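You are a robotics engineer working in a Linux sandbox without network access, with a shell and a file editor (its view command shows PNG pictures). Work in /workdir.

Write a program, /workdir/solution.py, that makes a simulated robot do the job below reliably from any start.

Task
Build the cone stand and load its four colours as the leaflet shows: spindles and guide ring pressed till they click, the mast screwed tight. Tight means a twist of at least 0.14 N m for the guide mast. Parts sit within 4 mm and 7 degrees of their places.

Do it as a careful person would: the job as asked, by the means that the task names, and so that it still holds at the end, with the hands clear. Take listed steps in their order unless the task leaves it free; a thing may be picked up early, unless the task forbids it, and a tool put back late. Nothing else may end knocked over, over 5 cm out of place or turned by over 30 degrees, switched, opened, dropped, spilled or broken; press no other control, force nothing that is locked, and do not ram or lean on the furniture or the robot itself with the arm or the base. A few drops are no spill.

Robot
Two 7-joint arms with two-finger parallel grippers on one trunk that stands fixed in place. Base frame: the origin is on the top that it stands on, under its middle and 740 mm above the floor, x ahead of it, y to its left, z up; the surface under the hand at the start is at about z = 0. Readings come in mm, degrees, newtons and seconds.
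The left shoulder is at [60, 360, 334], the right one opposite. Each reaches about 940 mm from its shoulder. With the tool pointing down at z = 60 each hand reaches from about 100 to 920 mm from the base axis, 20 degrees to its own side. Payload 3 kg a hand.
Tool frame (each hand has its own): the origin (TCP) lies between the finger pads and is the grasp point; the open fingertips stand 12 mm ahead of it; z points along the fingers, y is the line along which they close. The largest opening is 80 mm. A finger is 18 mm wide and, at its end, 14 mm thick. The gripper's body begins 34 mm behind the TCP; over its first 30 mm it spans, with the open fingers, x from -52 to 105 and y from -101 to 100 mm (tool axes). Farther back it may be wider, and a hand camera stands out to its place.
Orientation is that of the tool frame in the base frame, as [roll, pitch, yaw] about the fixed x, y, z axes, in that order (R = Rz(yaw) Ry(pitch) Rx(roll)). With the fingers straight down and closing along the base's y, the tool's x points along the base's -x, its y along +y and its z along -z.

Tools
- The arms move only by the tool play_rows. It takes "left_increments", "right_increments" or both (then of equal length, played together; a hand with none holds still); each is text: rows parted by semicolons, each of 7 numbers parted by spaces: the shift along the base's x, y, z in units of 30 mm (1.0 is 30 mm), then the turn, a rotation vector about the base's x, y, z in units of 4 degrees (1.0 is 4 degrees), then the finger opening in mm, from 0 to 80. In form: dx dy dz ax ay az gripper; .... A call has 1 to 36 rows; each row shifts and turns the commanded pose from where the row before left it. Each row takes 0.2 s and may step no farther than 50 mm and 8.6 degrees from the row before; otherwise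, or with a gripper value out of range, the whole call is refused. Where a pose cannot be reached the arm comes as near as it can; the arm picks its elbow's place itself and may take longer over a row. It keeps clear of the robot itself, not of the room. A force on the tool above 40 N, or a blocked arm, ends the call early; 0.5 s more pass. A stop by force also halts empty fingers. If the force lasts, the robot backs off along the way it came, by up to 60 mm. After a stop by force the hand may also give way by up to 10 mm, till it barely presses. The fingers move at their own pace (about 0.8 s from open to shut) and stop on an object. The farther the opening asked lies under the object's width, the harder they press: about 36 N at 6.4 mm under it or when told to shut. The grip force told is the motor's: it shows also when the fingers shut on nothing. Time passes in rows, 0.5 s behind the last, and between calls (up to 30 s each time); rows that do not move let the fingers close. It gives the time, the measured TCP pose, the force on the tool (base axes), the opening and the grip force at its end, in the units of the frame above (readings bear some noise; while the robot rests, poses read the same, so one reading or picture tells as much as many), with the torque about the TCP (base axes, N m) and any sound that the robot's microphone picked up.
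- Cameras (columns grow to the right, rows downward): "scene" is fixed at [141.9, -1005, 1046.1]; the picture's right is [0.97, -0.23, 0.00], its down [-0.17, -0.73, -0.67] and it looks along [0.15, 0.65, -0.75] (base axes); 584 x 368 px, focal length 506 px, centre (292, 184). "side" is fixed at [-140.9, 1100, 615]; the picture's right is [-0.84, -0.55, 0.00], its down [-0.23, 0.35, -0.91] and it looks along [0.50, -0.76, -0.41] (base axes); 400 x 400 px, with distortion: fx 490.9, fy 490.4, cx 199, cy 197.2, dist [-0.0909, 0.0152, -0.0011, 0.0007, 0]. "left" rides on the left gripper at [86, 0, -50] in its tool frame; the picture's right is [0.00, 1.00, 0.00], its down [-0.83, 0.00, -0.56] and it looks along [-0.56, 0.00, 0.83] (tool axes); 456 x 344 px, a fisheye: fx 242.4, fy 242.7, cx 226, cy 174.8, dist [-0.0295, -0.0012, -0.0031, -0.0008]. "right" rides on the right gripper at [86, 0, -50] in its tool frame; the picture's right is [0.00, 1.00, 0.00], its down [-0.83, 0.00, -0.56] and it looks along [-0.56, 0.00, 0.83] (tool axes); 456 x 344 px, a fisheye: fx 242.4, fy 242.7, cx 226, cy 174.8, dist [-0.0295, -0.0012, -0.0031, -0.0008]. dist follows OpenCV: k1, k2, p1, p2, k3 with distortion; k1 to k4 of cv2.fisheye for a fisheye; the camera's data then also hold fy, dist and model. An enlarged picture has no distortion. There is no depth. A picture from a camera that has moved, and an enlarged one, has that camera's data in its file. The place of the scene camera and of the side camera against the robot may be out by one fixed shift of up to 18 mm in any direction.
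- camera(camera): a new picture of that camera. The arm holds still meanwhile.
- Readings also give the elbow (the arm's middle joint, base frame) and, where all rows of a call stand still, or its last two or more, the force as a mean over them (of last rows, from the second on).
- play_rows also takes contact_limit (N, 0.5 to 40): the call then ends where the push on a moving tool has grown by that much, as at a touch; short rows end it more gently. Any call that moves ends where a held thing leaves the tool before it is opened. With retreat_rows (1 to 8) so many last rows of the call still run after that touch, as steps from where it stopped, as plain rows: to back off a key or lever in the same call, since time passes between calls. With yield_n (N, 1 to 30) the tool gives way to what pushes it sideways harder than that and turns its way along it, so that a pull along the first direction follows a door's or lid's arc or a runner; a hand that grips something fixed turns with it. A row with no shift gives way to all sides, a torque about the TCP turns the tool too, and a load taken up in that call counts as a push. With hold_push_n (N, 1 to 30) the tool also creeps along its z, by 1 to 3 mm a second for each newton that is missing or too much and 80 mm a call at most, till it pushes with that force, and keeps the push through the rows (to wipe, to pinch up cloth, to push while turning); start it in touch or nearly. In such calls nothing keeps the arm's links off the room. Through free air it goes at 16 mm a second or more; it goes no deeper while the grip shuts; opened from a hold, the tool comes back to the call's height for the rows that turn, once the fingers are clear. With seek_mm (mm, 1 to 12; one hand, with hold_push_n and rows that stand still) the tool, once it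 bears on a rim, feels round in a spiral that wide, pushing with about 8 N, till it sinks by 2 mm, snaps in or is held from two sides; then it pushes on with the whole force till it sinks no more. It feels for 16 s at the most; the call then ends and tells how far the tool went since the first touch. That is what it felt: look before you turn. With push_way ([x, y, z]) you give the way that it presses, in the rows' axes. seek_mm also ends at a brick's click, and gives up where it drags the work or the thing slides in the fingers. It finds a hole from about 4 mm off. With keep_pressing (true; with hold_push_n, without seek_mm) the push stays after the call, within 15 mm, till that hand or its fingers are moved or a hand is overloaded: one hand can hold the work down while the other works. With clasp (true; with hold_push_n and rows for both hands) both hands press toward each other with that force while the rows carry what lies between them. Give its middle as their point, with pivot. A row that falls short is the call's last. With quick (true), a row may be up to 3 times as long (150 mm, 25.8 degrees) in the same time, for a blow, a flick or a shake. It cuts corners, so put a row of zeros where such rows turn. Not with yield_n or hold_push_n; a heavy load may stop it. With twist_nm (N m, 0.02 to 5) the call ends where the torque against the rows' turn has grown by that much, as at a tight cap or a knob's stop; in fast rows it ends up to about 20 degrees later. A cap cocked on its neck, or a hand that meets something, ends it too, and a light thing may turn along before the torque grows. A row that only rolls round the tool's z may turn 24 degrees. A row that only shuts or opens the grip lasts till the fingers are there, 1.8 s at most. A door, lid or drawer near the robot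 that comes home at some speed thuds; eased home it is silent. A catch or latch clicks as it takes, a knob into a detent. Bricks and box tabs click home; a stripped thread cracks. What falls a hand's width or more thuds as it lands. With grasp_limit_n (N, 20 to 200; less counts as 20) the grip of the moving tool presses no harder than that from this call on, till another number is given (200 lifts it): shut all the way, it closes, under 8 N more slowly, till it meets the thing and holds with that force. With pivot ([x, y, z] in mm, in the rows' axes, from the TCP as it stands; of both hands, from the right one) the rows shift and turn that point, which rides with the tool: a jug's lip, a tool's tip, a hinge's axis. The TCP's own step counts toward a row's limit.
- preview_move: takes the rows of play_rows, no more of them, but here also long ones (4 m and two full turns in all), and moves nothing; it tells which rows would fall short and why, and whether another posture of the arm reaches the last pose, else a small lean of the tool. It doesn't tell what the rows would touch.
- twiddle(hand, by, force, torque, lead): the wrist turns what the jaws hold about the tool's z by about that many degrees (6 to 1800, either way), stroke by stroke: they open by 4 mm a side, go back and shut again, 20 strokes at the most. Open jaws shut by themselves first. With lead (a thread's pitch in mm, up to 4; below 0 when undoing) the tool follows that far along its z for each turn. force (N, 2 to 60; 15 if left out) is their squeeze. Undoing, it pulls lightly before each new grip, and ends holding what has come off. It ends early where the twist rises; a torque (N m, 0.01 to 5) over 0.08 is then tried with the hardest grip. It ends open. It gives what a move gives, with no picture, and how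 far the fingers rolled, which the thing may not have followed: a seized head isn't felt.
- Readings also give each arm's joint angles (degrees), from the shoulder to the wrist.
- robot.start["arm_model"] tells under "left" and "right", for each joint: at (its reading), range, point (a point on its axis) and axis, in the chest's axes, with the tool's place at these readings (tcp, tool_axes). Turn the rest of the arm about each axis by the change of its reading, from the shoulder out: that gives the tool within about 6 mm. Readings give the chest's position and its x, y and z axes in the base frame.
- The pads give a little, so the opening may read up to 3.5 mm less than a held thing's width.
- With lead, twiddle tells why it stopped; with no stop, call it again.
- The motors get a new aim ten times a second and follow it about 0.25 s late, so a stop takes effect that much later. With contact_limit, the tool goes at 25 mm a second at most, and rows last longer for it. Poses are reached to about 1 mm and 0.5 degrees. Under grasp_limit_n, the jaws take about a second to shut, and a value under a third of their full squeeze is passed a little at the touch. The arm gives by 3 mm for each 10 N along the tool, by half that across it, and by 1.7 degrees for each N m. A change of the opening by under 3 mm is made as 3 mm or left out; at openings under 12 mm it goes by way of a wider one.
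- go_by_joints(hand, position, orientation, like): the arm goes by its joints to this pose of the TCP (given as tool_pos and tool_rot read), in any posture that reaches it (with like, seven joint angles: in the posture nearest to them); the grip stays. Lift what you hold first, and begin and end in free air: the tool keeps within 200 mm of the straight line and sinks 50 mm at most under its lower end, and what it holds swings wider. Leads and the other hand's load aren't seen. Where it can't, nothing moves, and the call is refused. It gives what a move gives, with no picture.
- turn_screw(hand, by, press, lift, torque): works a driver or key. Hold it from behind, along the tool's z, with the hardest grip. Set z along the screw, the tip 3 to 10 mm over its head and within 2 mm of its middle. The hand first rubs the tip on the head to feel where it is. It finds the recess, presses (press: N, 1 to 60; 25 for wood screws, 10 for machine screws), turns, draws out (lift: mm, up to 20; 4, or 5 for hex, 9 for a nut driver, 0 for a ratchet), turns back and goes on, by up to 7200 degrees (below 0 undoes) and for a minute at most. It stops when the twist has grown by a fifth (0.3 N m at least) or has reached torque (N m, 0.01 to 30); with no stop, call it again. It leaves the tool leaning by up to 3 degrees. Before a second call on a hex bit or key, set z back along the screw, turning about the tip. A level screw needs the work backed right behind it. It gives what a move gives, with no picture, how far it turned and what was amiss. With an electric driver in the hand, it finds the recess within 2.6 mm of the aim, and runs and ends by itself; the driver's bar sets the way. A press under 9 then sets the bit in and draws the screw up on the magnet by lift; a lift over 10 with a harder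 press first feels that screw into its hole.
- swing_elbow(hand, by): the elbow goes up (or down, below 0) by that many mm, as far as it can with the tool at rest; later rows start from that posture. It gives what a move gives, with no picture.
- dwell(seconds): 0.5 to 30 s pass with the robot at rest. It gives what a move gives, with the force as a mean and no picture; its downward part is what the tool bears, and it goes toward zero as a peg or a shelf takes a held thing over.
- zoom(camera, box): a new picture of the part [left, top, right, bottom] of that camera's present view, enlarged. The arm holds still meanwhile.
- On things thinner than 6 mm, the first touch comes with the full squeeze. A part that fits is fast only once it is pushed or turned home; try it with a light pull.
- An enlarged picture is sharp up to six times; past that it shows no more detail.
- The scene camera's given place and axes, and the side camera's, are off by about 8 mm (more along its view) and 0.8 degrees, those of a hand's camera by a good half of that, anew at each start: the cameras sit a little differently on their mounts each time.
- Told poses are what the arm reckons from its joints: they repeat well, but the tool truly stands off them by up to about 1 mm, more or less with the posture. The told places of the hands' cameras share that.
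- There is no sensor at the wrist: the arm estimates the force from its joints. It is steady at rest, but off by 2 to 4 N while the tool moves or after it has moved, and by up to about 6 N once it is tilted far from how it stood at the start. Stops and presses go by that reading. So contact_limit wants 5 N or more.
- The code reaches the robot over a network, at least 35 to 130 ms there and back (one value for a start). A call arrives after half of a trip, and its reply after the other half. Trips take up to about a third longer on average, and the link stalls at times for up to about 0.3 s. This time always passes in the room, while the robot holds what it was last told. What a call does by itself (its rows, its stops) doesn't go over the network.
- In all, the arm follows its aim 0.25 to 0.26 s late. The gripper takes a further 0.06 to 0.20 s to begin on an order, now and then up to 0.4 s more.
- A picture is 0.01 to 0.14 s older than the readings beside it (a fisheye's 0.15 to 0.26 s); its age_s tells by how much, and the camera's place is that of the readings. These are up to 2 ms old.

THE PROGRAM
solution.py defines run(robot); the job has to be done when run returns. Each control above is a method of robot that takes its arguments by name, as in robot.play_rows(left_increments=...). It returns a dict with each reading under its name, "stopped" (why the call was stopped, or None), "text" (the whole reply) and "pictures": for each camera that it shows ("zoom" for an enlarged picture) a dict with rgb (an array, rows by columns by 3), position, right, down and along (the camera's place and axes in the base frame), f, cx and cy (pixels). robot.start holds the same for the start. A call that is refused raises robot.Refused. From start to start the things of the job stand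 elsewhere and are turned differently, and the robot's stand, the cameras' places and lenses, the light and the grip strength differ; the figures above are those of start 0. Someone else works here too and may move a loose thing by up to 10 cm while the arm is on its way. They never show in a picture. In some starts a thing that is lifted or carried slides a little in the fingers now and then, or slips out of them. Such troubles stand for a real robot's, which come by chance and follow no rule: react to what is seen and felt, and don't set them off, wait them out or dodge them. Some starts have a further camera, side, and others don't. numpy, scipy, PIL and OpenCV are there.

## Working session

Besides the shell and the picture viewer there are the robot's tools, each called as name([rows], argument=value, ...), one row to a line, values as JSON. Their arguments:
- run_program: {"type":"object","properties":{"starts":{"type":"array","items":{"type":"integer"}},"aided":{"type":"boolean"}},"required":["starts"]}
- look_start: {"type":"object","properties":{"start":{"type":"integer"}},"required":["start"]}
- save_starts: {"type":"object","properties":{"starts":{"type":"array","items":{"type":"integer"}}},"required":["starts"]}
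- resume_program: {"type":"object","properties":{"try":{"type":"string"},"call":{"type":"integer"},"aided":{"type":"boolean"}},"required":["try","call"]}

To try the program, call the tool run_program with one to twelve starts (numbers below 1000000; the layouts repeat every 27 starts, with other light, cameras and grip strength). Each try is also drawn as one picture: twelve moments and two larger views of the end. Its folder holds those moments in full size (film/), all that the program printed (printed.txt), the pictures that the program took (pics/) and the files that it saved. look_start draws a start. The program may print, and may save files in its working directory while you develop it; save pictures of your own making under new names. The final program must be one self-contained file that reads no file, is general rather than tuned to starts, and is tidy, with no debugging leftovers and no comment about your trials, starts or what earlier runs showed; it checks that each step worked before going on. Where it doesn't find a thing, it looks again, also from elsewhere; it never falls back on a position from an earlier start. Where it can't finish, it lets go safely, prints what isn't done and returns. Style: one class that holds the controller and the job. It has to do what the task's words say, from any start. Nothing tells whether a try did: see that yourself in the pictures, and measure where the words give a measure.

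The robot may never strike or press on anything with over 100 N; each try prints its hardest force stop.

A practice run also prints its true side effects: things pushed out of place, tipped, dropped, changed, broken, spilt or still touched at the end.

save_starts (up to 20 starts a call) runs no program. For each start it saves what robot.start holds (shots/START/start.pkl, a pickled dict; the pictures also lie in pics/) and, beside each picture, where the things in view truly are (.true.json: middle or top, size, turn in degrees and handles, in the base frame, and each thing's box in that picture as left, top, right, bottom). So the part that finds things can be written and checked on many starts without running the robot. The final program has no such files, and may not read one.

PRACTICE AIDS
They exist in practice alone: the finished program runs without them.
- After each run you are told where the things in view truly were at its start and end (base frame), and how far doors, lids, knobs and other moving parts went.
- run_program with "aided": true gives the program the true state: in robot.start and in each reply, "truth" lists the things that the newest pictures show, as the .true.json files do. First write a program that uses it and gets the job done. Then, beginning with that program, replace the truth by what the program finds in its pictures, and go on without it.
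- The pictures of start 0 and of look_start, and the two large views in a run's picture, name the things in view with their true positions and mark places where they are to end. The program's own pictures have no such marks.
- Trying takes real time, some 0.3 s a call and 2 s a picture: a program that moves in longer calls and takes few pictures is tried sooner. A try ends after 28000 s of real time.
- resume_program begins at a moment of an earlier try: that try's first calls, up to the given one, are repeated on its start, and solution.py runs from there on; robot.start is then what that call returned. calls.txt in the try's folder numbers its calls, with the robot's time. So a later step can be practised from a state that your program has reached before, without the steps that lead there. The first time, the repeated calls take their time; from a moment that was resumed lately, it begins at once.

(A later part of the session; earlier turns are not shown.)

```bash
cd /workdir; wc -l src/*.py; awk 'length>120 {print FILENAME": "FNR}' src/*.py; cat src/00_head.py src/10_arm.py
```

```text
   173 src/00_head.py
   272 src/10_arm.py
   231 src/20_move.py
   313 src/30_see.py
   398 src/40_find.py
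   293 src/50_plan.py
   415 src/60_job.py
  2095 total
src/50_plan.py: 182
"""Builds the cone stand of the leaflet: mast, spindles, felt pads, cones, guide ring.

Lengths are in mm, angles in degrees. A hand pose is [x, y, z, heading, lean]: the heading is the
bearing of the hand's camera side, and a lean above 0 swings the fingers toward that side.
A slab (table, base plate, pin block, leaflet) lies at [x, y, yaw].
"""
import contextlib
import copy
import itertools
from types import SimpleNamespace

import cv2
import numpy as np
from scipy.optimize import least_squares
from scipy.spatial.transform import Rotation

HANDS = ("right", "left")
UP, STRAIGHT_UP = np.array([0.0, 0.0, 1.0]), np.array([0.0, 0.0, 1.0, 0.0, 0.0])

# The part of the table that is searched (x and y ranges), and a point on the shelf's edge over it.
TABLE, SHELF = ((-60.0, 820.0), (-680.0, 680.0)), np.array([720.0, 0.0, 500.0])

# The base plate and the block that holds the loose pins; the plate's x points away from its front.
CORNERS = ((50.0, 50.0), (50.0, -50.0), (-50.0, 50.0), (-50.0, -50.0))
SLABS = {
    "plate": dict(half=(95.0, 95.0), top=15.0, holes=((0.0, 0.0), *CORNERS)),
    "block": dict(half=(125.0, 30.0), top=20.0, holes=tuple((x, 0.0) for x in (-100.0, -50.0, 0.0, 50.0, 100.0)))}
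HOLE_RADIUS = 4.2

# The leaflet, and its panel that shows the loaded stand from above.
SHEET_WIDTH, SHEET_LENGTH, SHEET_SLANT = 420.0, 297.0, 27.5
PANEL_MIDDLE, PANEL_HALF, PANEL_SCALE = np.array([151.0, 67.0]), 45.5, 0.48

# The round parts. Heights are taken along a part's axis from its foot.
#   outline, rims, skin: (radius, height) of its shape, of the circles that show, and of circles on its colour
#   patch: radius or half sides of its coloured patch; sure: the fit that tells it; frame: the radius of a close look
#   grips: heights to hold it at, the first for when it stands; opening, squeeze: the fingers round it and on it
#   entry, home: where its foot meets its seat on the stand and where it ends
#   tilts: how it may come to rest; lying: the height of its foot and its tilt when it lies on its side
ANY_TILT = (0, 20, 40, 55, 68, 80, 90, 98, 110)
PARTS = {
    "mast": dict(
        outline=[(3.9, 0), (3.9, 11), (9, 11), (9, 14), (5, 14), (5, 137), (12, 137), (12, 161), (4, 161), (4, 170.5),
                 (3, 172)],
        rims=[(9, 14), (12, 137), (12, 161), (4, 161), (3, 172)], skin=[(12, 143), (12, 155)],
        patch=12, sure=0.5, frame=100, grips=(148, 118, 85), opening=46, squeeze=0, entry=15, home=4,
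        tilts=(0, 40, 55, 68, 76, 83, 89, 95, 102), lying=(8.8, 88.7)),
    "spindle": dict(
        outline=[(3.9, 0), (3.9, 10), (8.5, 10), (8.5, 11.5), (7, 13), (7, 75), (4, 84)],
        rims=[(8.5, 10), (4, 84)], skin=[(7, 25), (7, 45), (7, 65)],
        patch=(37, 7), sure=0.45, frame=52, grips=(56, 66, 42, 24), opening=36, squeeze=0, entry=15, home=5,
        tilts=ANY_TILT, lying=(8.7, 91.3)),
    "pad": dict(
        outline=[(28, 0), (28, 9)], rims=[(28, 0), (28, 9), (9, 9)], skin=[(14, 9), (23, 9)],
        patch=27, sure=0.6, frame=48, grips=(4.5,), opening=74, squeeze=52.5, entry=89, home=15,
        tilts=(0, 15, 30, 45), lying=None),
    "cone": dict(
        outline=[(28, 0), (28, 3), (21, 4), (21, 12), (26.3, 12), (19, 88), (12, 92), (12, 100)],
        rims=[(28, 3), (26.3, 12), (19, 88), (12, 92), (12, 100), (8, 100)], skin=[(24.5, 30), (22.5, 50), (20.5, 72)],
        patch=24, sure=0.58, frame=72, grips=(76, 55, 32), opening=66, squeeze=0, entry=89, home=24,
        tilts=ANY_TILT, lying=(27.9, 95.9)),
    "ring": dict(
        outline=[(11, 0), (11, 24), (9.5, 26)], rims=[(11, 0), (11, 24), (9.5, 26)], skin=[(11, 20), (6, 26)],
        patch=12, sure=0.42, frame=85, grips=(17,), opening=44, squeeze=0, entry=176, home=165,
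        tilts=(0, 10, 20, 32, 45, 60), lying=None)}
PIN_IN_BLOCK = {"mast": 9.0, "spindle": 10.0}  # the height of a pin's foot while it stands in the block
HOOP_RADIUS, HOOP_HEIGHT, HOOP_WIRE, EYE_CIRCLE, EYE_TOP = 68.2, 2.7, 2.0, 65.0, 6.5  # the guide ring's wire parts
PAD_RELEASE, PAD_GRIP = 60.0, 0.6  # the hand's height as it frees a pad on its spindle; the least force (N) on felt
DAB_STEP, DAB_COUNT = 1.6, 37  # the spacing and the number of the touches that feel for a hole
END_ON_LEAN = 18.0  # past this lean the camera looks along a held pin and cannot tell how low it hangs
FACE_ON_LEAN = -30.0  # under this lean the camera faces a held pin and cannot tell a swing from a slide
PUSH_OPENING, HOOK_OPENING = 4.0, 80.0  # the opening of fingers that push a part, and with one in a pad's hole
PUSH_HOVER = 110.0  # the height from which a hand comes down to a push
HOOK_HEIGHT, HOOK_DABS = 5.0, (0, 2.5, -2.5, 5, -5)  # how low that finger dips, and how far aside it feels for the hole
MAST_TWIST, MAST_PITCH = 0.3, 1.25  # N m, and mm a turn

# Colours beside the white table: hue, its slack, and the ramps (0, 1, 1, 0) of saturation and brightness.
VIVID, ANY = (0.25, 0.45, 2, 3), (0.1, 0.2, 20, 30)
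TINTS = {
    "red": (357, 16, VIVID, ANY), "yellow": (46, 16, VIVID, ANY), "green": (130, 36, VIVID, ANY),
    "blue": (224, 22, VIVID, ANY), "orange": (21, 16, (0.4, 0.55, 2, 3), ANY),
    "teal": (190, 34, (0.08, 0.17, 0.5, 0.6), (0.05, 0.1, 0.62, 0.8)),
    "brown": (22, 24, (0.12, 0.25, 0.6, 0.7), (0.05, 0.1, 0.55, 0.7)),
    "felt": (0, 400, (-2, -1, 0.13, 0.2), (0.1, 0.18, 0.6, 1.05)),
    "black": (0, 400, (-2, -1, 0.17, 0.27), (-2, -1, 0.3, 0.5))}
COLOURS = ("red", "yellow", "green", "blue")
GOOD_FIT, MOVED_AT_MOST = 0.5, 130.0
FALLEN_HEIGHTS = (*range(8, 60, 8), *range(64, 200, 14))

# Where the hands look from: the survey (x, aside, z, lean), the calibration (wrist roll, lean), a search (x, y).
SURVEY_STATIONS = ((380, 240, 340, 20), (400, 330, 380, 25), (400, 170, 360, 5), (330, 400, 360, 30))
CALIBRATION_TURNS = ((0, 25), (70, 0), (-20, -18), (-100, 25), (-170, 0))
SEARCH_STATIONS = ((360, 0), (360, -260), (360, 260), (190, 0), (290, -410), (290, 410), (400, -520), (400, 520),
                   (580, -400), (580, 300))

# The hand as boxes in the tool frame (low corner, high corner), without the fingers.
HAND_BOXES = np.array([
    [[-21, -102, -100], [21, 102, -34]],
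    [[-52, -19, -84], [-20, 19, -42]],
    [[72, -18, -86], [110, 18, -44]],
    [[20, -6, -98], [85, 6, -62]],
    [[-24, -95, -160], [24, 95, -100]]], float)
PINCH = np.array([0.0, 0.0, 3.5])  # the middle of the finger pads
HEEL = np.array([-52.0, 0.0, -42.0])  # the hand's lowest point when it leans far
BASE_LEEWAY = 14.0  # how much nearer than the hand's body its fingers and its load may come to the arm's base
CARRY_FLOOR, SLAB_FLOOR = 120.0, 25.0  # how low a load may hang over the table, and from slab to slab
SLIDE_ROOM = 18.0  # how far a load may slide in the fingers without touching anything
DETOUR = 150.0  # the cost of a way that needs a second grip
MAX_ROWS, MAX_ATTEMPTS = 36, 24


class ConeStand:
    """The controller of both arms and their cameras, and the job itself."""

    class Trouble(Exception):
        """A step did not work out; it may be tried again."""

    class Stuck(Exception):
        """The job cannot go on."""

    def __init__(self, robot):
        self.robot = robot
        self.state = dict(robot.start)
        self.settled = True
        self.arms = {hand: self.describe_arm(hand) for hand in HANDS}
        self.slabs = {"table": np.zeros(3), "plate": None, "block": None, "sheet": None}
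        self.things = ([self.new_thing("mast", "guide mast", "black")]
                       + [self.new_thing("spindle", "spindle", "black") for _ in CORNERS]
                       + [self.new_thing("pad", "felt pad", "felt") for _ in CORNERS]
                       + [self.new_thing("cone", colour + " cone", colour) for colour in COLOURS]
                       + [self.new_thing("ring", "guide ring", "orange")])
        self.colour_plan, self.overviews = None, []

    @staticmethod
    def new_thing(kind, name, tint):
        """A part: where it is (foot, axis, a spoke's way), the place that it is in, and the one it is meant for."""
        return SimpleNamespace(kind=kind, name=name, tint=tint, foot=None, axis=UP, spoke=np.array([1.0, 0, 0]),
                               place=None, goal=None, lost_at=None, hemmed_in=False, fast=False, done=False,
                               tried=[], pushed_at=[])

    @staticmethod
    def new_place(slab, point, entry, home, tilt=0.0):
        """A place for a part: a point on a slab, the heights of the foot as it enters and as it rests, its tilt."""
        return SimpleNamespace(slab=slab, point=tuple(point), entry=entry, home=home, tilt=tilt)

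    # ------------------------------------------------------------------ small geometry

    @staticmethod
    def wrap(angle, period=360.0):
        return (angle + period / 2) % period - period / 2

    @staticmethod
    def unit(vector):
        return vector / np.maximum(np.linalg.norm(vector, axis=-1, keepdims=True), 1e-9)

    @staticmethod
    def bearing(vector):
        return float(np.degrees(np.arctan2(vector[1], vector[0])))

    @staticmethod
    def yawed(angle):
        c, s = np.cos(np.radians(angle)), np.sin(np.radians(angle))
        return np.array([[c, -s, 0], [s, c, 0], [0, 0, 1]])

    def axes(self, pose):
        """The tool's axes (columns) at a hand pose."""
        c, s = np.cos(np.radians(pose[4])), np.sin(np.radians(pose[4]))
        return self.yawed(pose[3]) @ np.array([[c, 0, s], [0, -1, 0], [s, 0, -c]])

    @staticmethod
    def raised(pose, by):
        return pose + by * STRAIGHT_UP

    def frame_along(self, axis):
        first = self.unit(np.cross([0, 1, 0] if abs(axis[1]) < 0.8 else [1, 0, 0], axis))
        return np.array([first, np.cross(axis, first), axis]).T

    @staticmethod
    def tilt(axis):
        return float(np.degrees(np.arccos(np.clip(axis[2], -1, 1))))

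    @staticmethod
    def apart(first, second):
        """The level distance between two points."""
        return float(np.hypot(first[0] - second[0], first[1] - second[1]))

    @staticmethod
    def among(thing, things):
        return any(thing is one for one in things)

    def on(self, slab, point, height):
        """A point given in a slab's frame."""
        return np.array([slab[0], slab[1], height]) + self.yawed(slab[2])[:, :2] @ np.asarray(point, float)

    def at(self, place, height):
        return self.on(self.slabs[place.slab], place.point, height)

    def on_sheet(self, sheet, right, up):
        """A point of the leaflet, given from the middle of its lower edge."""
        slant = np.radians(SHEET_SLANT)
        return self.on(sheet, (up * np.sin(slant), -right), up * np.cos(slant))

    # ------------------------------------------------------------------ readings and kinematics

    def call(self, name, **arguments):
        try:
            reply = getattr(self.robot, name)(**arguments)
        except self.robot.Refused as refusal:
            raise self.Trouble("%s was refused: %s" % (name, refusal)) from None
        self.state.update({key: value for key, value in reply.items() if key != "pictures"})
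        self.settled = name in ("camera", "zoom", "dwell")
        return reply

    def measured(self, hand):
        """The tool's place and axes as read."""
        turn = Rotation.from_euler("xyz", self.state[hand + "_tool_rot"], degrees=True)
        return np.array(self.state[hand + "_tool_pos"], float), turn.as_matrix()

    def pose(self, hand):
        place, turn = self.measured(hand)
        heading = self.bearing(turn[:, 1]) + 90
        lean = np.degrees(np.arctan2(turn[2, 0], -turn[2, 2]))
        return np.array([*place, heading, lean])

    def joints(self, hand):
        return np.array(self.state[hand + "_joint angles"], float)

    def describe_arm(self, hand):
        model, chest = self.state["arm_model"][hand], np.array(self.state["chest position"])
        axis = self.unit(np.array(model["axis"], float))
        cross = np.array([np.cross(np.eye(3), a) for a in axis])
        place, turn = self.measured(hand)
        picture = self.state["pictures"][hand]
        view = np.array([picture["right"], picture["down"], picture["along"]]).T
        return SimpleNamespace(
            at=np.array(model["at"]), limits=np.array(model["range"]), point=np.array(model["point"]) + chest,
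            axis=axis, cross=cross, cross2=cross @ cross, tcp=np.array(model["tcp"]) + chest,
            tool=Rotation.from_matrix(np.array(model["tool_axes"]).T).as_matrix(), side=np.sign(axis[0, 2]),
            foot=(np.array(model["point"][0]) + chest) * [1, 1, 0], aim=(place, turn), opening=80.0,
            held=None, facing=None, lens=picture, mount=(turn.T @ (picture["position"] - place), turn.T @ view),
            camera_error=np.zeros(6), white=None, exposure=1.0)

    def forward(self, hand, angles):
        """The tool's place and axes, and a point and the direction of each joint's axis."""
        arm = self.arms[hand]
        change = np.radians(angles - arm.at)[:, None, None]
        turns = np.eye(3) + np.sin(change) * arm.cross + (1 - np.cos(change)) * arm.cross2
        turn, shift, points, axes = np.eye(3), np.zeros(3), [], []
        for point, axis, step in zip(arm.point, arm.axis, turns):
            points.append(turn @ point + shift)
            axes.append(turn @ axis)
            turn = turn @ step
            shift = points[-1] - turn @ point
        return turn @ arm.tcp + shift, turn @ arm.tool, np.array(points), np.array(axes)

    def wrist_roll(self, hand, pose):
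        """The last joint's angle at a pose, with the arm in an upright plane."""
        arm = self.arms[hand]
        middle = arm.limits[6].mean()
        return middle + self.wrap(arm.side * (self.bearing(pose[:3] - arm.foot) + 180 - pose[3]) - middle)

    def joint_room(self, hand, angles):
        limits = self.arms[hand].limits
        return np.minimum(angles - limits[:, 0], limits[:, 1] - angles)

    def strain(self, hand, angles):
        """What speaks against a posture: joints near their ends, a straight elbow or a straight wrist."""
        room = self.joint_room(hand, angles)
        return (np.sum(np.maximum(15 - room, 0) + 5 * np.maximum(8 - room, 0) ** 2)
                + max(0, 55 - angles[3]) / 2 + 2 * max(0, 18 - angles[5]) + abs(angles[6]) / 40)

    def solve(self, hand, pose, seed=None):
        """Joint angles for a pose, near the seed or else with the elbow up; None if there are none."""
        arm, goal = self.arms[hand], self.axes(pose)
        freedom = np.ones(7)
        if seed is None:
            reach = self.apart(pose, arm.foot)
            seed = [arm.side * self.bearing(pose[:3] - arm.foot), reach / 14 - 15, 0, 215 - reach / 5.5, 0, 45,
                    self.wrist_roll(hand, pose)]
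            freedom[2] = 0.15
        angles = np.array(seed, float)
        for _ in range(30):
            place, turn, points, axes = self.forward(hand, angles)
            error = np.r_[(pose[:3] - place) / 300, np.cross(turn.T, goal.T).sum(0) / 2]
            if np.linalg.norm(error) < 2e-3:
                return angles if self.joint_room(hand, angles).min() > 1 and angles[3] > 36 else None
            jacobian = np.vstack([np.cross(axes, place - points).T / 300, axes.T]) * freedom
            step = freedom * (jacobian.T @ np.linalg.solve(jacobian @ jacobian.T + 5e-4 * np.eye(6), error))
            angles = angles + np.degrees(step) * min(1.0, 0.4 / np.abs(step).max())
        return None

    # ------------------------------------------------------------------ clearance

    @staticmethod
    def beads(start, end, radius, gap=None):
        """Spheres (x, y, z, radius) along a line."""
        start, end = np.asarray(start, float), np.asarray(end, float)
        count = int(np.linalg.norm(end - start) / (gap or 0.8 * radius)) + 2
        return np.c_[np.linspace(start, end, count), np.full(count, radius)]

    @staticmethod
    def gap(first, second):
        """The least gap between two sets of spheres."""
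        apart = np.linalg.norm(first[:, None, :3] - second[:, :3], axis=2)
        return (apart - first[:, 3:] - second[:, 3]).min(initial=np.inf)

    @staticmethod
    def shape(kind):
        """Spheres that fill a part, in its own frame."""
        around = np.radians(np.arange(0, 360, 15))
        circle = np.c_[np.cos(around), np.sin(around)]
        if kind == "pad":
            return np.c_[23 * circle, np.full(24, 4.5), np.full(24, 5.5)]
        if kind == "ring":
            rim = np.c_[HOOP_RADIUS * circle, np.full(24, 3.0), np.full(24, 5.0)]
            return np.vstack([rim, [[0, 0, 14, 14]]])
        heights, radii = {
            "cone": ([22, 40, 58, 76, 90], [29, 25, 24, 23, 14]),
            "spindle": (range(6, 80, 6), [7.5] * 13),
            "mast": ([*range(6, 140, 7), 145, 153, 167], [6] * 20 + [13.5, 13.5, 5])}[kind]
        return np.array([[0, 0, z, r] for z, r in zip(heights, radii)], float)

    def placed(self, kind, foot, axis):
        """The spheres of a part that stands on this foot along this axis."""
        spheres = self.shape(kind)
        return np.c_[foot + spheres[:, :3] @ self.frame_along(axis).T, spheres[:, 3]]

    def column(self, hand, shoulder, across):
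        """An arm's base, with the room that the robot keeps around it, its column and its shoulder."""
        foot = self.arms[hand].foot
        return np.vstack([self.beads(foot + 20 * UP, foot + 60 * UP, 104, 40), [*(foot + 115 * UP), 92],
                          self.beads(foot + 140 * UP, shoulder, 72),
                          self.beads(shoulder - 70 * across, shoulder + 70 * across, 72)])

    def arm_spheres(self, hand, angles):
        """An arm that stands still, with the room that the robot keeps around itself."""
        place, turn, points, axes = self.forward(hand, angles)
        foot, shoulder, elbow, wrist = self.arms[hand].foot, points[1], points[3], points[5]
        return np.vstack([
            self.column(hand, shoulder, axes[1]), self.beads(foot + 20 * UP, foot + [-80, 0, 20], 86),
            self.beads(foot + 210 * UP, shoulder - 65 * axes[1], 70),
            self.beads(shoulder + 65 * axes[1], (shoulder + points[2]) / 2, 70), self.beads(shoulder, points[2], 74),
            self.beads(elbow - 60 * axes[3], elbow + 60 * axes[3], 76), self.beads(elbow, wrist, 80),
            self.beads(points[6], place, 110)])

    def trunk(self):
        return np.vstack([self.beads([0, 0, 10], [0, 0, 60], 66), self.beads([-90, 0, 108], [52, 0, 108], 46),
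                          self.beads([-3, 0, 115], [-200, 0, 1040], 36)])

    def surroundings(self, hand, without=(), other_angles=None):
        """All that the hand must keep off, as spheres: the trunk, the shelf, the other arm and the work."""
        other = self.other(hand)
        return np.vstack([
            self.trunk(), self.beads(SHELF - [0, 700, 0], SHELF + [0, 700, 0], 70),
            self.arm_spheres(other, self.joints(other) if other_angles is None else other_angles),
            self.slab_spheres(), self.standing(without)])

    def slab_spheres(self):
        groups = [np.zeros((0, 4))]
        for name, shape in SLABS.items():
            (length, width), slab = shape["half"], self.slabs[name]
            for y in np.linspace(12 - width, width - 12, int(width / 7)) if slab is not None else ():
                ends = [self.on(slab, (x, y), shape["top"] - 12) for x in (12 - length, length - 12)]
                groups.append(self.beads(*ends, 12, 14))
        return np.vstack(groups)

    def part_spheres(self, without=()):
        return np.vstack([np.zeros((0, 4))] + [self.placed(thing.kind, thing.foot, thing.axis) for thing in self.things
                                               if thing.foot is not None and not self.among(thing, without)])

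    def standing(self, without=()):
        """The spheres of the leaflet and of the parts whose places are known."""
        groups, sheet = [self.part_spheres(without)], self.slabs["sheet"]
        for up in np.arange(0, SHEET_LENGTH + 5, 20) if sheet is not None else ():
            ends = [self.on_sheet(sheet, right, up) for right in (-SHEET_WIDTH / 2, SHEET_WIDTH / 2)]
            groups.append(self.beads(*ends, 14, 20))
        return np.vstack(groups)

    def slab_tops(self, points, margin=2.0):
        """The top of the slab, grown by a margin, under each point, or 0."""
        tops = np.zeros(len(points))
        for name, shape in SLABS.items():
            slab = self.slabs[name]
            if slab is not None:
                local = ((points - slab) @ self.yawed(slab[2]))[:, :2]
                tops[np.all(np.abs(local) < np.add(shape["half"], margin), axis=1)] = shape["top"]
        return tops

    def ground(self, points):
        """The top of the highest slab under any of these points."""
        return self.slab_tops(points).max()

    @staticmethod
    def hand_boxes(opening):
        half = opening / 2
        return np.concatenate([HAND_BOXES, [
            [[-9, half, -8], [9, half + 14, 12]], [[-9, -half - 14, -8], [9, -half, 12]],
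            [[-11, half, -34], [11, half + 27, -8]], [[-11, -half - 27, -34], [11, -half, -8]]]])

    def hand_gap(self, pose, spheres, opening, leeway=0.0):
        """The least gap between the hand alone and these spheres; the fingers may have some leeway."""
        boxes, local = self.hand_boxes(opening), (spheres[:, :3] - pose[:3]) @ self.axes(pose)
        outside = np.maximum(np.maximum(boxes[:, 0] - local[:, None], local[:, None] - boxes[:, 1]), 0)
        gaps = np.linalg.norm(outside, axis=2) - spheres[:, 3:]
        gaps[:, len(HAND_BOXES):] += leeway
        return gaps.min(initial=np.inf)

    def clearance(self, hand, angles, pose, spheres, opening, load=None):
        """The least gap between the arm, with its load (spheres in the tool frame), and these spheres."""
        _, _, points, axes = self.forward(hand, angles)
        place, turn, boxes = pose[:3], self.axes(pose), self.hand_boxes(opening)
        middles, halves = boxes.mean(1), (boxes[:, 1] - boxes[:, 0]) / 2
        lowest = place[2] + middles @ turn[2] - halves @ np.abs(turn[2])
        if lowest.min() < 0.5:
            return lowest.min() - 0.5
        gaps = [lowest[:len(HAND_BOXES)].min()]
        near = spheres[np.linalg.norm(spheres[:, :3] - place, axis=1) < 260 + spheres[:, 3]]
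        column = self.column(hand, points[1], axes[1])
        gaps += [self.hand_gap(pose, near, opening), self.hand_gap(pose, column, opening, BASE_LEEWAY)]
        if load is not None:
            carried = np.c_[place + load[:, :3] @ turn.T, load[:, 3]]
            gaps += [self.gap(carried, near), self.gap(carried, column) + BASE_LEEWAY]
        elbow, wrist, sideways = points[3], points[5], axes[5]
        middle = (elbow + wrist) / 2
        links = [(place - 105 * turn[:, 2], place - 140 * turn[:, 2], 34),
                 (place - 145 * turn[:, 2], place - 215 * turn[:, 2], 47), (points[6], wrist, 52),
                 (wrist, wrist + 55 * sideways, 56), (wrist + 70 * sideways, middle + 70 * sideways, 46),
                 (middle, elbow, 64), (elbow - 55 * axes[3], elbow + 55 * axes[3], 62), (points[2], points[1], 62)]
        for start, end, radius in links:
            along = end - start
            share = np.clip((spheres[:, :3] - start) @ along / (along @ along), 0, 1)
            apart = np.linalg.norm(spheres[:, :3] - start - share[:, None] * along, axis=1)
            gaps += [(apart - spheres[:, 3]).min() - radius, min(start[2], end[2]) - radius]
        return min(gaps)

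    def sweep(self, hand, poses, angles, spheres, opening, load=None):
        """The least clearance along these poses and the joint angles at their end (None: out of reach)."""
        least = np.inf
        for pose in poses:
            angles = self.solve(hand, pose, angles)
            if angles is None:
                return -np.inf, None
            least = min(least, self.clearance(hand, angles, pose, spheres, opening, load))
        return least, angles
```

```bash
cd /workdir; cat src/50_plan.py
```

```text
    # ------------------------------------------------------------------ choosing grips and placings

    def grip_pose(self, thing, grip):
        """The pose of a grip (heading, lean, height along the part, opening)."""
        pose = np.array([0, 0, 0, grip.heading, grip.lean], float)
        pose[:3] = thing.foot + grip.along * thing.axis - self.axes(pose) @ PINCH
        return self.off_ground(pose, grip.opening)

    def fingertips(self, pose, opening):
        corners = [[x, side * y, 12] for x in (-9, 9) for side in (-1, 1) for y in (0, opening / 2, opening / 2 + 14)]
        return pose[:3] + corners @ self.axes(pose).T

    def off_ground(self, pose, opening):
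        """The pose, raised till the fingertips are clear of the table and the slabs, and the heel of the table."""
        tips, heel = self.fingertips(pose, opening), pose[:3] + self.axes(pose) @ HEEL
        return self.raised(pose, max(0, self.ground(tips) + 2.2 - tips[:, 2].min(), 3.5 - heel[2]))

    def hover_height(self, thing, pose):
        """The height over a grip from which the part is looked at."""
        spheres = self.placed(thing.kind, thing.foot, thing.axis)
        return max((spheres[:, 2] + spheres[:, 3]).max() + 38, 120, pose[2] + 50)

    def way_out(self, hand, thing, pose):
        """The change of pose for each mm that a hand rises from a grip: straight up, but away from its arm's base."""
        outward = (pose[:3] - self.arms[hand].foot)[:2]
        cramped = thing.place is None and np.linalg.norm(outward) < 200
        return np.array([*(0.6 * cramped * self.unit(outward)), 1, 0, 0])

    def holding(self, thing, along, place, axes):
        """How a part lies in the tool frame once the fingers have centred it."""
        axis = self.unit(thing.axis @ axes * [1, 0, 1])
        foot = (thing.foot + along * thing.axis - place) @ axes * [1, 0, 1] - along * axis
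        return SimpleNamespace(thing=thing, foot=foot, axis=axis, spoke=thing.spoke @ axes)

    @staticmethod
    def carried(held, place, axes):
        """The foot and axis of a held part in the base frame."""
        return place + axes @ held.foot, axes @ held.axis

    @staticmethod
    def lean_for(held, place):
        """The hand's lean at which a held part has the tilt that a place asks for."""
        slant = np.degrees(np.arctan2(held.axis[0], -held.axis[2]))
        return slant - np.sign(slant) * place.tilt

    def held_pose(self, held, place, heading, foot):
        """The pose that brings a held part's foot to a point; the ring's spokes go square to the plate."""
        pose = np.array([0, 0, 0, heading, self.lean_for(held, place)])
        if held.thing.kind == "ring":
            pose[3] += self.wrap(self.slabs["plate"][2] - self.bearing(self.axes(pose) @ held.spoke), 45)
        pose[:3] = foot - self.axes(pose) @ held.foot
        return pose

    def place_poses(self, held, place, heading):
        """The pose over a place and the one at which the part is let go."""
        last = self.held_pose(held, place, heading, self.at(place, place.home))
        over = self.raised(last, place.entry - place.home + 32)
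        if held.thing.kind == "pad" and place is held.thing.goal:
            last[2] = PAD_RELEASE
        return over, self.off_ground(last, PARTS[held.thing.kind]["opening"])

    def suits(self, held, place):
        """Whether a part can be put in a place as it lies in the fingers."""
        only_stood_up = not place.tilt and (place is not held.thing.goal or held.thing.kind in PIN_IN_BLOCK)
        return abs(self.lean_for(held, place)) <= (65 if only_stood_up else 45)

    def finishes(self, held):
        """Whether a part can also be made fast as it lies in the fingers. The mast is turned about the tool's axis."""
        lean = abs(self.lean_for(held, held.thing.goal))
        if held.thing.kind == "mast":
            return lean <= 3 and abs(held.foot[0]) < 8 and 140 < held.foot[2] < 169
        return lean <= 45

    def free_spots(self, hand, thing, near, room):
        """Points of the table with this much room round them, in easy reach of a hand, the best first."""
        spheres, spots = np.vstack([self.slab_spheres(), self.standing([thing])]), []
        for point in itertools.product(range(240, 541, 50), range(-575, 576, 50)):
            gap = (np.linalg.norm(spheres[:, :2] - point, axis=1) - spheres[:, 3]).min()
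            if gap > room and 330 < self.apart(point, self.arms[hand].foot) < 620 and self.apart(point, near) > 50:
                spots.append((max(0, room + 70 - gap) + 0.1 * self.apart(point, near), point))
        return [np.array([*point, 0.0]) for _, point in sorted(spots)]

    def lying_places(self, hand, held, near, spheres):
        """Places to lay a part, each with a heading, from which it can be taken at the slant that stands it up."""
        part = PARTS[held.thing.kind]
        (height, tilt), half = part["lying"], part["outline"][-1][1] / 2
        for spot in self.free_spots(hand, held.thing, near, half + 20):
            for heading in range(0, 360, 60):
                outward = -self.yawed(heading)[:, 0]
                again = np.array([*(spot + (part["grips"][0] - half) * outward)[:2], height + 12, heading, 42.0])
                if self.cost(hand, held.thing, self.raised(again, 100), again, spheres, part["opening"])[0] < 15:
                    place = self.new_place("table", (spot - half * outward)[:2], height + 60, height, tilt)
                    yield place, [heading + 180 * (held.axis[0] > 0)]

    def destinations(self, hand, held, near, spheres):
        """Groups of places, each with the hand's headings: the part's seat, places to stand it, places to lay it."""
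        thing = held.thing
        yield [(thing.goal, self.slabs["plate"][2] + np.arange(0, 360, 45 if thing.kind == "ring" else 15))]
        if thing.kind in PIN_IN_BLOCK:
            yield [(self.slot(thing.kind, hole), self.slabs["block"][2] + np.arange(0, 360, 30))
                   for hole in self.empty_holes("block")]
        else:
            yield [(self.new_place("table", spot[:2], 45, 0), np.arange(0, 360, 30))
                   for spot in self.free_spots(hand, thing, near, 105 if thing.kind == "ring" else 65)[:4]]
        if PARTS[thing.kind]["lying"]:
            yield itertools.islice(self.lying_places(hand, held, near, spheres), 8)

    def cost(self, hand, thing, over, last, spheres, opening):
        """What speaks against going straight down from one pose to another, and the joint angles at the first."""
        poses = self.between(hand, over, last, (1, 0.75, 0.4, 0), False)
        gap, below = self.sweep(hand, poses[:1], None, spheres, opening)
        if gap > 1:
            more, angles = self.sweep(hand, poses[1:], below, spheres, opening)
            gap = min(gap, more)
        if gap <= 1:
            return np.inf, None
        column = self.arms[self.other(hand)].foot
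        crowding = max(0, 280 - self.apart(last, column)) * (1.0 if abs(last[1]) > abs(column[1]) else 0.4)
        repeats = sum(12 + 25 * (abs(self.wrap(last[3] - old[3])) < 25) for used, old in thing.tried
                      if used == hand and self.apart(last, old) < 40)
        strain = max(self.strain(hand, below), self.strain(hand, angles))
        steepness = max(0, last[4] - 45, 2 * (FACE_ON_LEAN - last[4]))
        return 2 * max(0, 15 - gap) + strain + steepness + crowding + repeats, angles

    def placings(self, hand, held, near, spheres):
        """The ways (cost, place, heading, pose over the place) to put a held part down, the best first."""
        for rank, group in enumerate(self.destinations(hand, held, near, spheres)):
            ways, detours = [], rank or not self.finishes(held)
            for place, headings in group:
                for heading in headings if self.suits(held, place) else ():
                    over, last = self.place_poses(held, place, heading)
                    cost = self.cost(hand, held.thing, over, last, spheres, PARTS[held.thing.kind]["opening"])[0]
                    if cost < np.inf:
                        ways.append((DETOUR * detours + cost, place, heading, over))
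            yield from sorted(ways, key=lambda way: way[0])[:6]

    def ways_to_grip(self, thing):
        """The grips (heading, along, opening) that may do for a part, each with what speaks against it."""
        part, tilt = PARTS[thing.kind], self.tilt(thing.axis)
        first = self.bearing(thing.axis) if tilt else 0 if thing.place is None else self.slabs[thing.place.slab][2]
        for turn in range(0, 360, 15):
            skew = np.sin(np.radians(tilt)) * abs(self.wrap(turn, 180))
            for rank, along in enumerate(part["grips"] if tilt else part["grips"][:1]) if skew < 46 else ():
                yield first + turn, along, part["opening"] + 10 * (skew > 31), skew + 10 * rank
                if skew < 16 and thing.place is None:
                    yield first + turn, along, 2 * self.radius(thing.kind, along) + 9, skew + 10 * rank + 15

    def grips(self, hand, thing, lean, spheres):
        """The grips with which a hand at this lean can close on a part and has room to square it, the best first."""
        own, found = self.placed(thing.kind, thing.foot, thing.axis), []
        near = spheres[np.linalg.norm(spheres[:, :3] - thing.foot, axis=1) < 330]
        for heading, along, opening, dislike in self.ways_to_grip(thing):
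            grip = SimpleNamespace(hand=hand, heading=heading, lean=lean, along=along, opening=min(opening, 80))
            pose = self.grip_pose(thing, grip)
            grip.way = self.way_out(hand, thing, pose)
            depth = (thing.foot + along * thing.axis)[2] - self.fingertips(pose, 0)[:, 2].min()
            if (depth < 2 or any(self.hand_gap(pose + up * grip.way, own, grip.opening) < 1 for up in (0, 15, 35))
                    or self.hand_gap(pose, near, grip.opening) < 1):
                continue
            grip.over = pose + (self.hover_height(thing, pose) - pose[2]) * grip.way
            grip.held = self.holding(thing, along, pose[:3], self.axes(pose))
            turned = self.placed(thing.kind, *self.carried(grip.held, pose[:3], self.axes(pose)))
            if min(self.gap(turned, near), self.gap((turned + own) / 2, near)) < min(0, self.gap(own, near)) - 3:
                continue
            if lean > 40 and self.solve(hand, grip.over) is None:
                grip.over, dislike = pose + 50 * grip.way, dislike + 10
            cost, grip.angles = self.cost(hand, thing, grip.over, pose, spheres, grip.opening)
            grip.cost = cost + dislike + 10 * max(0, 5.5 - depth) * (thing.kind != "pad")
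            found.append(grip)
        return sorted((grip for grip in found if grip.cost < np.inf), key=lambda grip: grip.cost)

    def scene_for(self, hand, thing):
        """What a hand that goes for a part must keep off, once the other arm is parked."""
        return self.surroundings(hand, [thing], self.parked_angles(self.other(hand), thing.foot))

    def choose_grip(self, thing):
        """The grip with which a part can best be taken up and brought to its seat or nearer to that; else None."""
        upright, least, best, placings = self.tilt(thing.axis) == 0, np.inf, None, {}
        scenes = {hand: self.scene_for(hand, thing) for hand in HANDS}
        starts = [((0.4 * abs(lean) + 0.01 * lean ** 2 if upright else 0.1 * (42 - lean)) + 4 * (lean < 0)
                   + 6 * (self.arms[hand].facing is not None), hand, lean)
                  for hand in HANDS for lean in (0, 12, 22, 32, 42, -12, -22) + (50,) * (upright and thing.kind != "pad")]
        for prior, hand, lean in sorted(starts):
            for grip in self.grips(hand, thing, lean, scenes[hand])[:4 if upright else 10] if prior < least else ():
                key = (hand, grip.along, round(self.lean_for(grip.held, thing.goal) / 5))
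                if prior + grip.cost < least and key not in placings:
                    placings[key] = list(itertools.islice(self.placings(hand, grip.held, thing.foot, scenes[hand]), 2))
                for cost, _, _, target in placings.get(key, ()):
                    if prior + grip.cost + cost < least and all(
                            self.route(hand, grip.over, grip.angles, goal, scenes[hand], load)[0] is not None
                            for goal, load in ((self.home(hand), None), (target, self.load(grip.held)))):
                        least, best = prior + grip.cost + cost, grip
        return best

    def push_ways(self, thing):
        """The ways to push a fallen part: any if it is flat, else along its length or a slab's edge that guides it."""
        if not PARTS[thing.kind]["lying"]:
            return range(0, 360, 30)
        own = self.bearing(thing.axis)
        guides = [self.wrap(self.slabs[name][2] - own, 90) for name in SLABS]
        return [own + turn + back for turn in (0, *guides) for back in (0, 180) if abs(turn) < 25]

    def freeing_shifts(self, thing):
        """The shifts that are open to a fallen part and end where it can be gripped."""
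        own, moved = self.placed(thing.kind, thing.foot, thing.axis), copy.copy(thing)
        work = np.vstack([self.slab_spheres(), self.standing([thing])])
        scenes = {hand: self.scene_for(hand, thing) for hand in HANDS}
        for way in self.push_ways(thing):
            reachable = 0
            for shift in np.outer(range(10, 240, 10), self.yawed(way)[:, 0]):
                if any(self.gap(own + [*shift, 0], others) < min(0, self.gap(own, others)) - 3
                       for others in (work, *scenes.values())):
                    break
                moved.foot = thing.foot + shift
                reachable += any(self.grips(hand, moved, lean, scenes[hand]) for lean in (42, 22, 0) for hand in HANDS)
                if reachable == 2:
                    yield shift
                    break

    def push_points(self, thing, way):
        """Where the fingertips may take on a part: low behind it, or else, unless it is flat, bearing on its top.

        With each point come the marks that the fingers have to cover, so that they do not pass the part by.
        """
        own = self.placed(thing.kind, thing.foot, thing.axis)
        rear = min(own, key=lambda sphere: sphere[:3] @ way - sphere[3])
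        behind = (rear[:3] - (rear[3] + 24) * way) * [1, 1, 0] + (self.ground(rear[None, :3]) + 3.5) * UP
        tops = own[::2, :3] + (own[::2, 3:] - 4) * UP if PARTS[thing.kind]["lying"] else []
        return ([(behind, self.beads(rear[:3], rear[:3] - 60 * way, 0, 3))],
                [(top, np.array([[*top, 0]])) for top in tops])

    def new_push(self, hand, point, heading, lean, stroke, finger=0):
        """A stroke that begins with the lowest edge of the shut fingertips, or of one open finger, at a point."""
        opening, pose = HOOK_OPENING if finger else PUSH_OPENING, np.array([0, 0, 0, heading, lean], float)
        pose[:3] = point - self.axes(pose) @ [-9 * np.sign(lean), finger * (opening / 2 + 7), 12]
        return SimpleNamespace(hand=hand, point=point, pose=pose, stroke=np.r_[stroke, 0, 0], opening=opening)

    def push_cost(self, thing, push, spheres):
        """What speaks against coming down to a push, making its stroke and rising from its end."""
        hand, poses = push.hand, np.linspace(push.pose, push.pose + push.stroke, 9)
        near = spheres[np.linalg.norm(spheres[:, :3] - poses[4, :3], axis=1) < 260 + np.linalg.norm(push.stroke)]
        if any(self.hand_gap(pose, near, push.opening) < 1
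               or self.ground(self.fingertips(pose, push.opening)) >= push.point[2] for pose in poses):
            return np.inf
        first, last = (self.way_out(hand, thing, pose) for pose in poses[[0, -1]])
        rising = poses[-1] + np.outer((0.3, 0.6, 1), PUSH_HOVER * last)
        if self.sweep(hand, [*poses, *rising], None, spheres, push.opening)[0] < 1:
            return np.inf
        return self.cost(hand, thing, push.pose + PUSH_HOVER * first, push.pose, spheres, push.opening)[0]

    def pushes(self, thing, points, stroke):
        """The pushes with the shut fingertips at one of these points that have room and have not been tried."""
        points = [(point, marks) for point, marks in points if all(self.apart(point, at) > 7 for at in thing.pushed_at)]
        aside = np.cross(self.unit(stroke), UP)
        turns = sorted(range(0, 360, 15), key=lambda turn: abs(self.wrap(turn, 90)))
        for lean, hand in itertools.product((0, 12, -12, 24, -24, 36, -36, 50), HANDS):
            spheres = self.scene_for(hand, thing)
            for turn, offset, (point, marks) in itertools.product(turns, (0, 3, -3, 6, -6, 9, -9), points):
                push = self.new_push(hand, point + offset * aside, self.bearing(stroke) + turn, lean, stroke)
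                if self.hand_gap(push.pose, marks, push.opening) < 1 and self.push_cost(thing, push, spheres) < np.inf:
                    push.point = point
                    yield push

    def best_hook(self, pad, stroke):
        """The best way to drag a pad along a stroke with one fingertip in its hole; else None."""
        least, best = np.inf, None
        for hand in HANDS:
            spheres = self.scene_for(hand, pad)
            for heading, lean, finger in itertools.product(range(0, 360, 12), (50, 36, 24, -24), (1, -1)):
                push = self.new_push(hand, pad.foot + HOOK_HEIGHT * pad.axis, heading, lean, stroke, finger)
                cost = self.push_cost(pad, push, spheres) + abs(self.wrap(heading + 180 - self.bearing(stroke))) / 10
                if cost < least:
                    least, best = cost, push
        return best

    def choose_push(self, thing):
        """A push or a drag that brings a fallen part all or some of the way to a grip; else None."""
        shifts = sorted(self.freeing_shifts(thing), key=np.linalg.norm)
        strokes = shifts + [45 * self.unit(shift) for shift in shifts if np.linalg.norm(shift) > 45]
        hooks = (self.best_hook(thing, stroke) for stroke in strokes if thing.kind == "pad")
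        pushes = (push for side, stroke in itertools.product((0, 1), strokes)
                  for push in self.pushes(thing, self.push_points(thing, self.unit(stroke))[side], stroke))
        return next(filter(None, itertools.chain(hooks, pushes)), None)

    def choose_placing(self, hand, to_seat=True):
        """The place, the heading and the pose over it for the part that a hand holds; None if there is no way."""
        held, pose, spheres = self.arms[hand].held, self.pose(hand), self.surroundings(hand)
        for _, place, heading, over in self.placings(hand, held, pose, spheres):
            if ((to_seat or place is not held.thing.goal)
                    and self.route(hand, pose, self.joints(hand), over, spheres, self.load(held))[0] is not None):
                return place, heading, over
        return None
```

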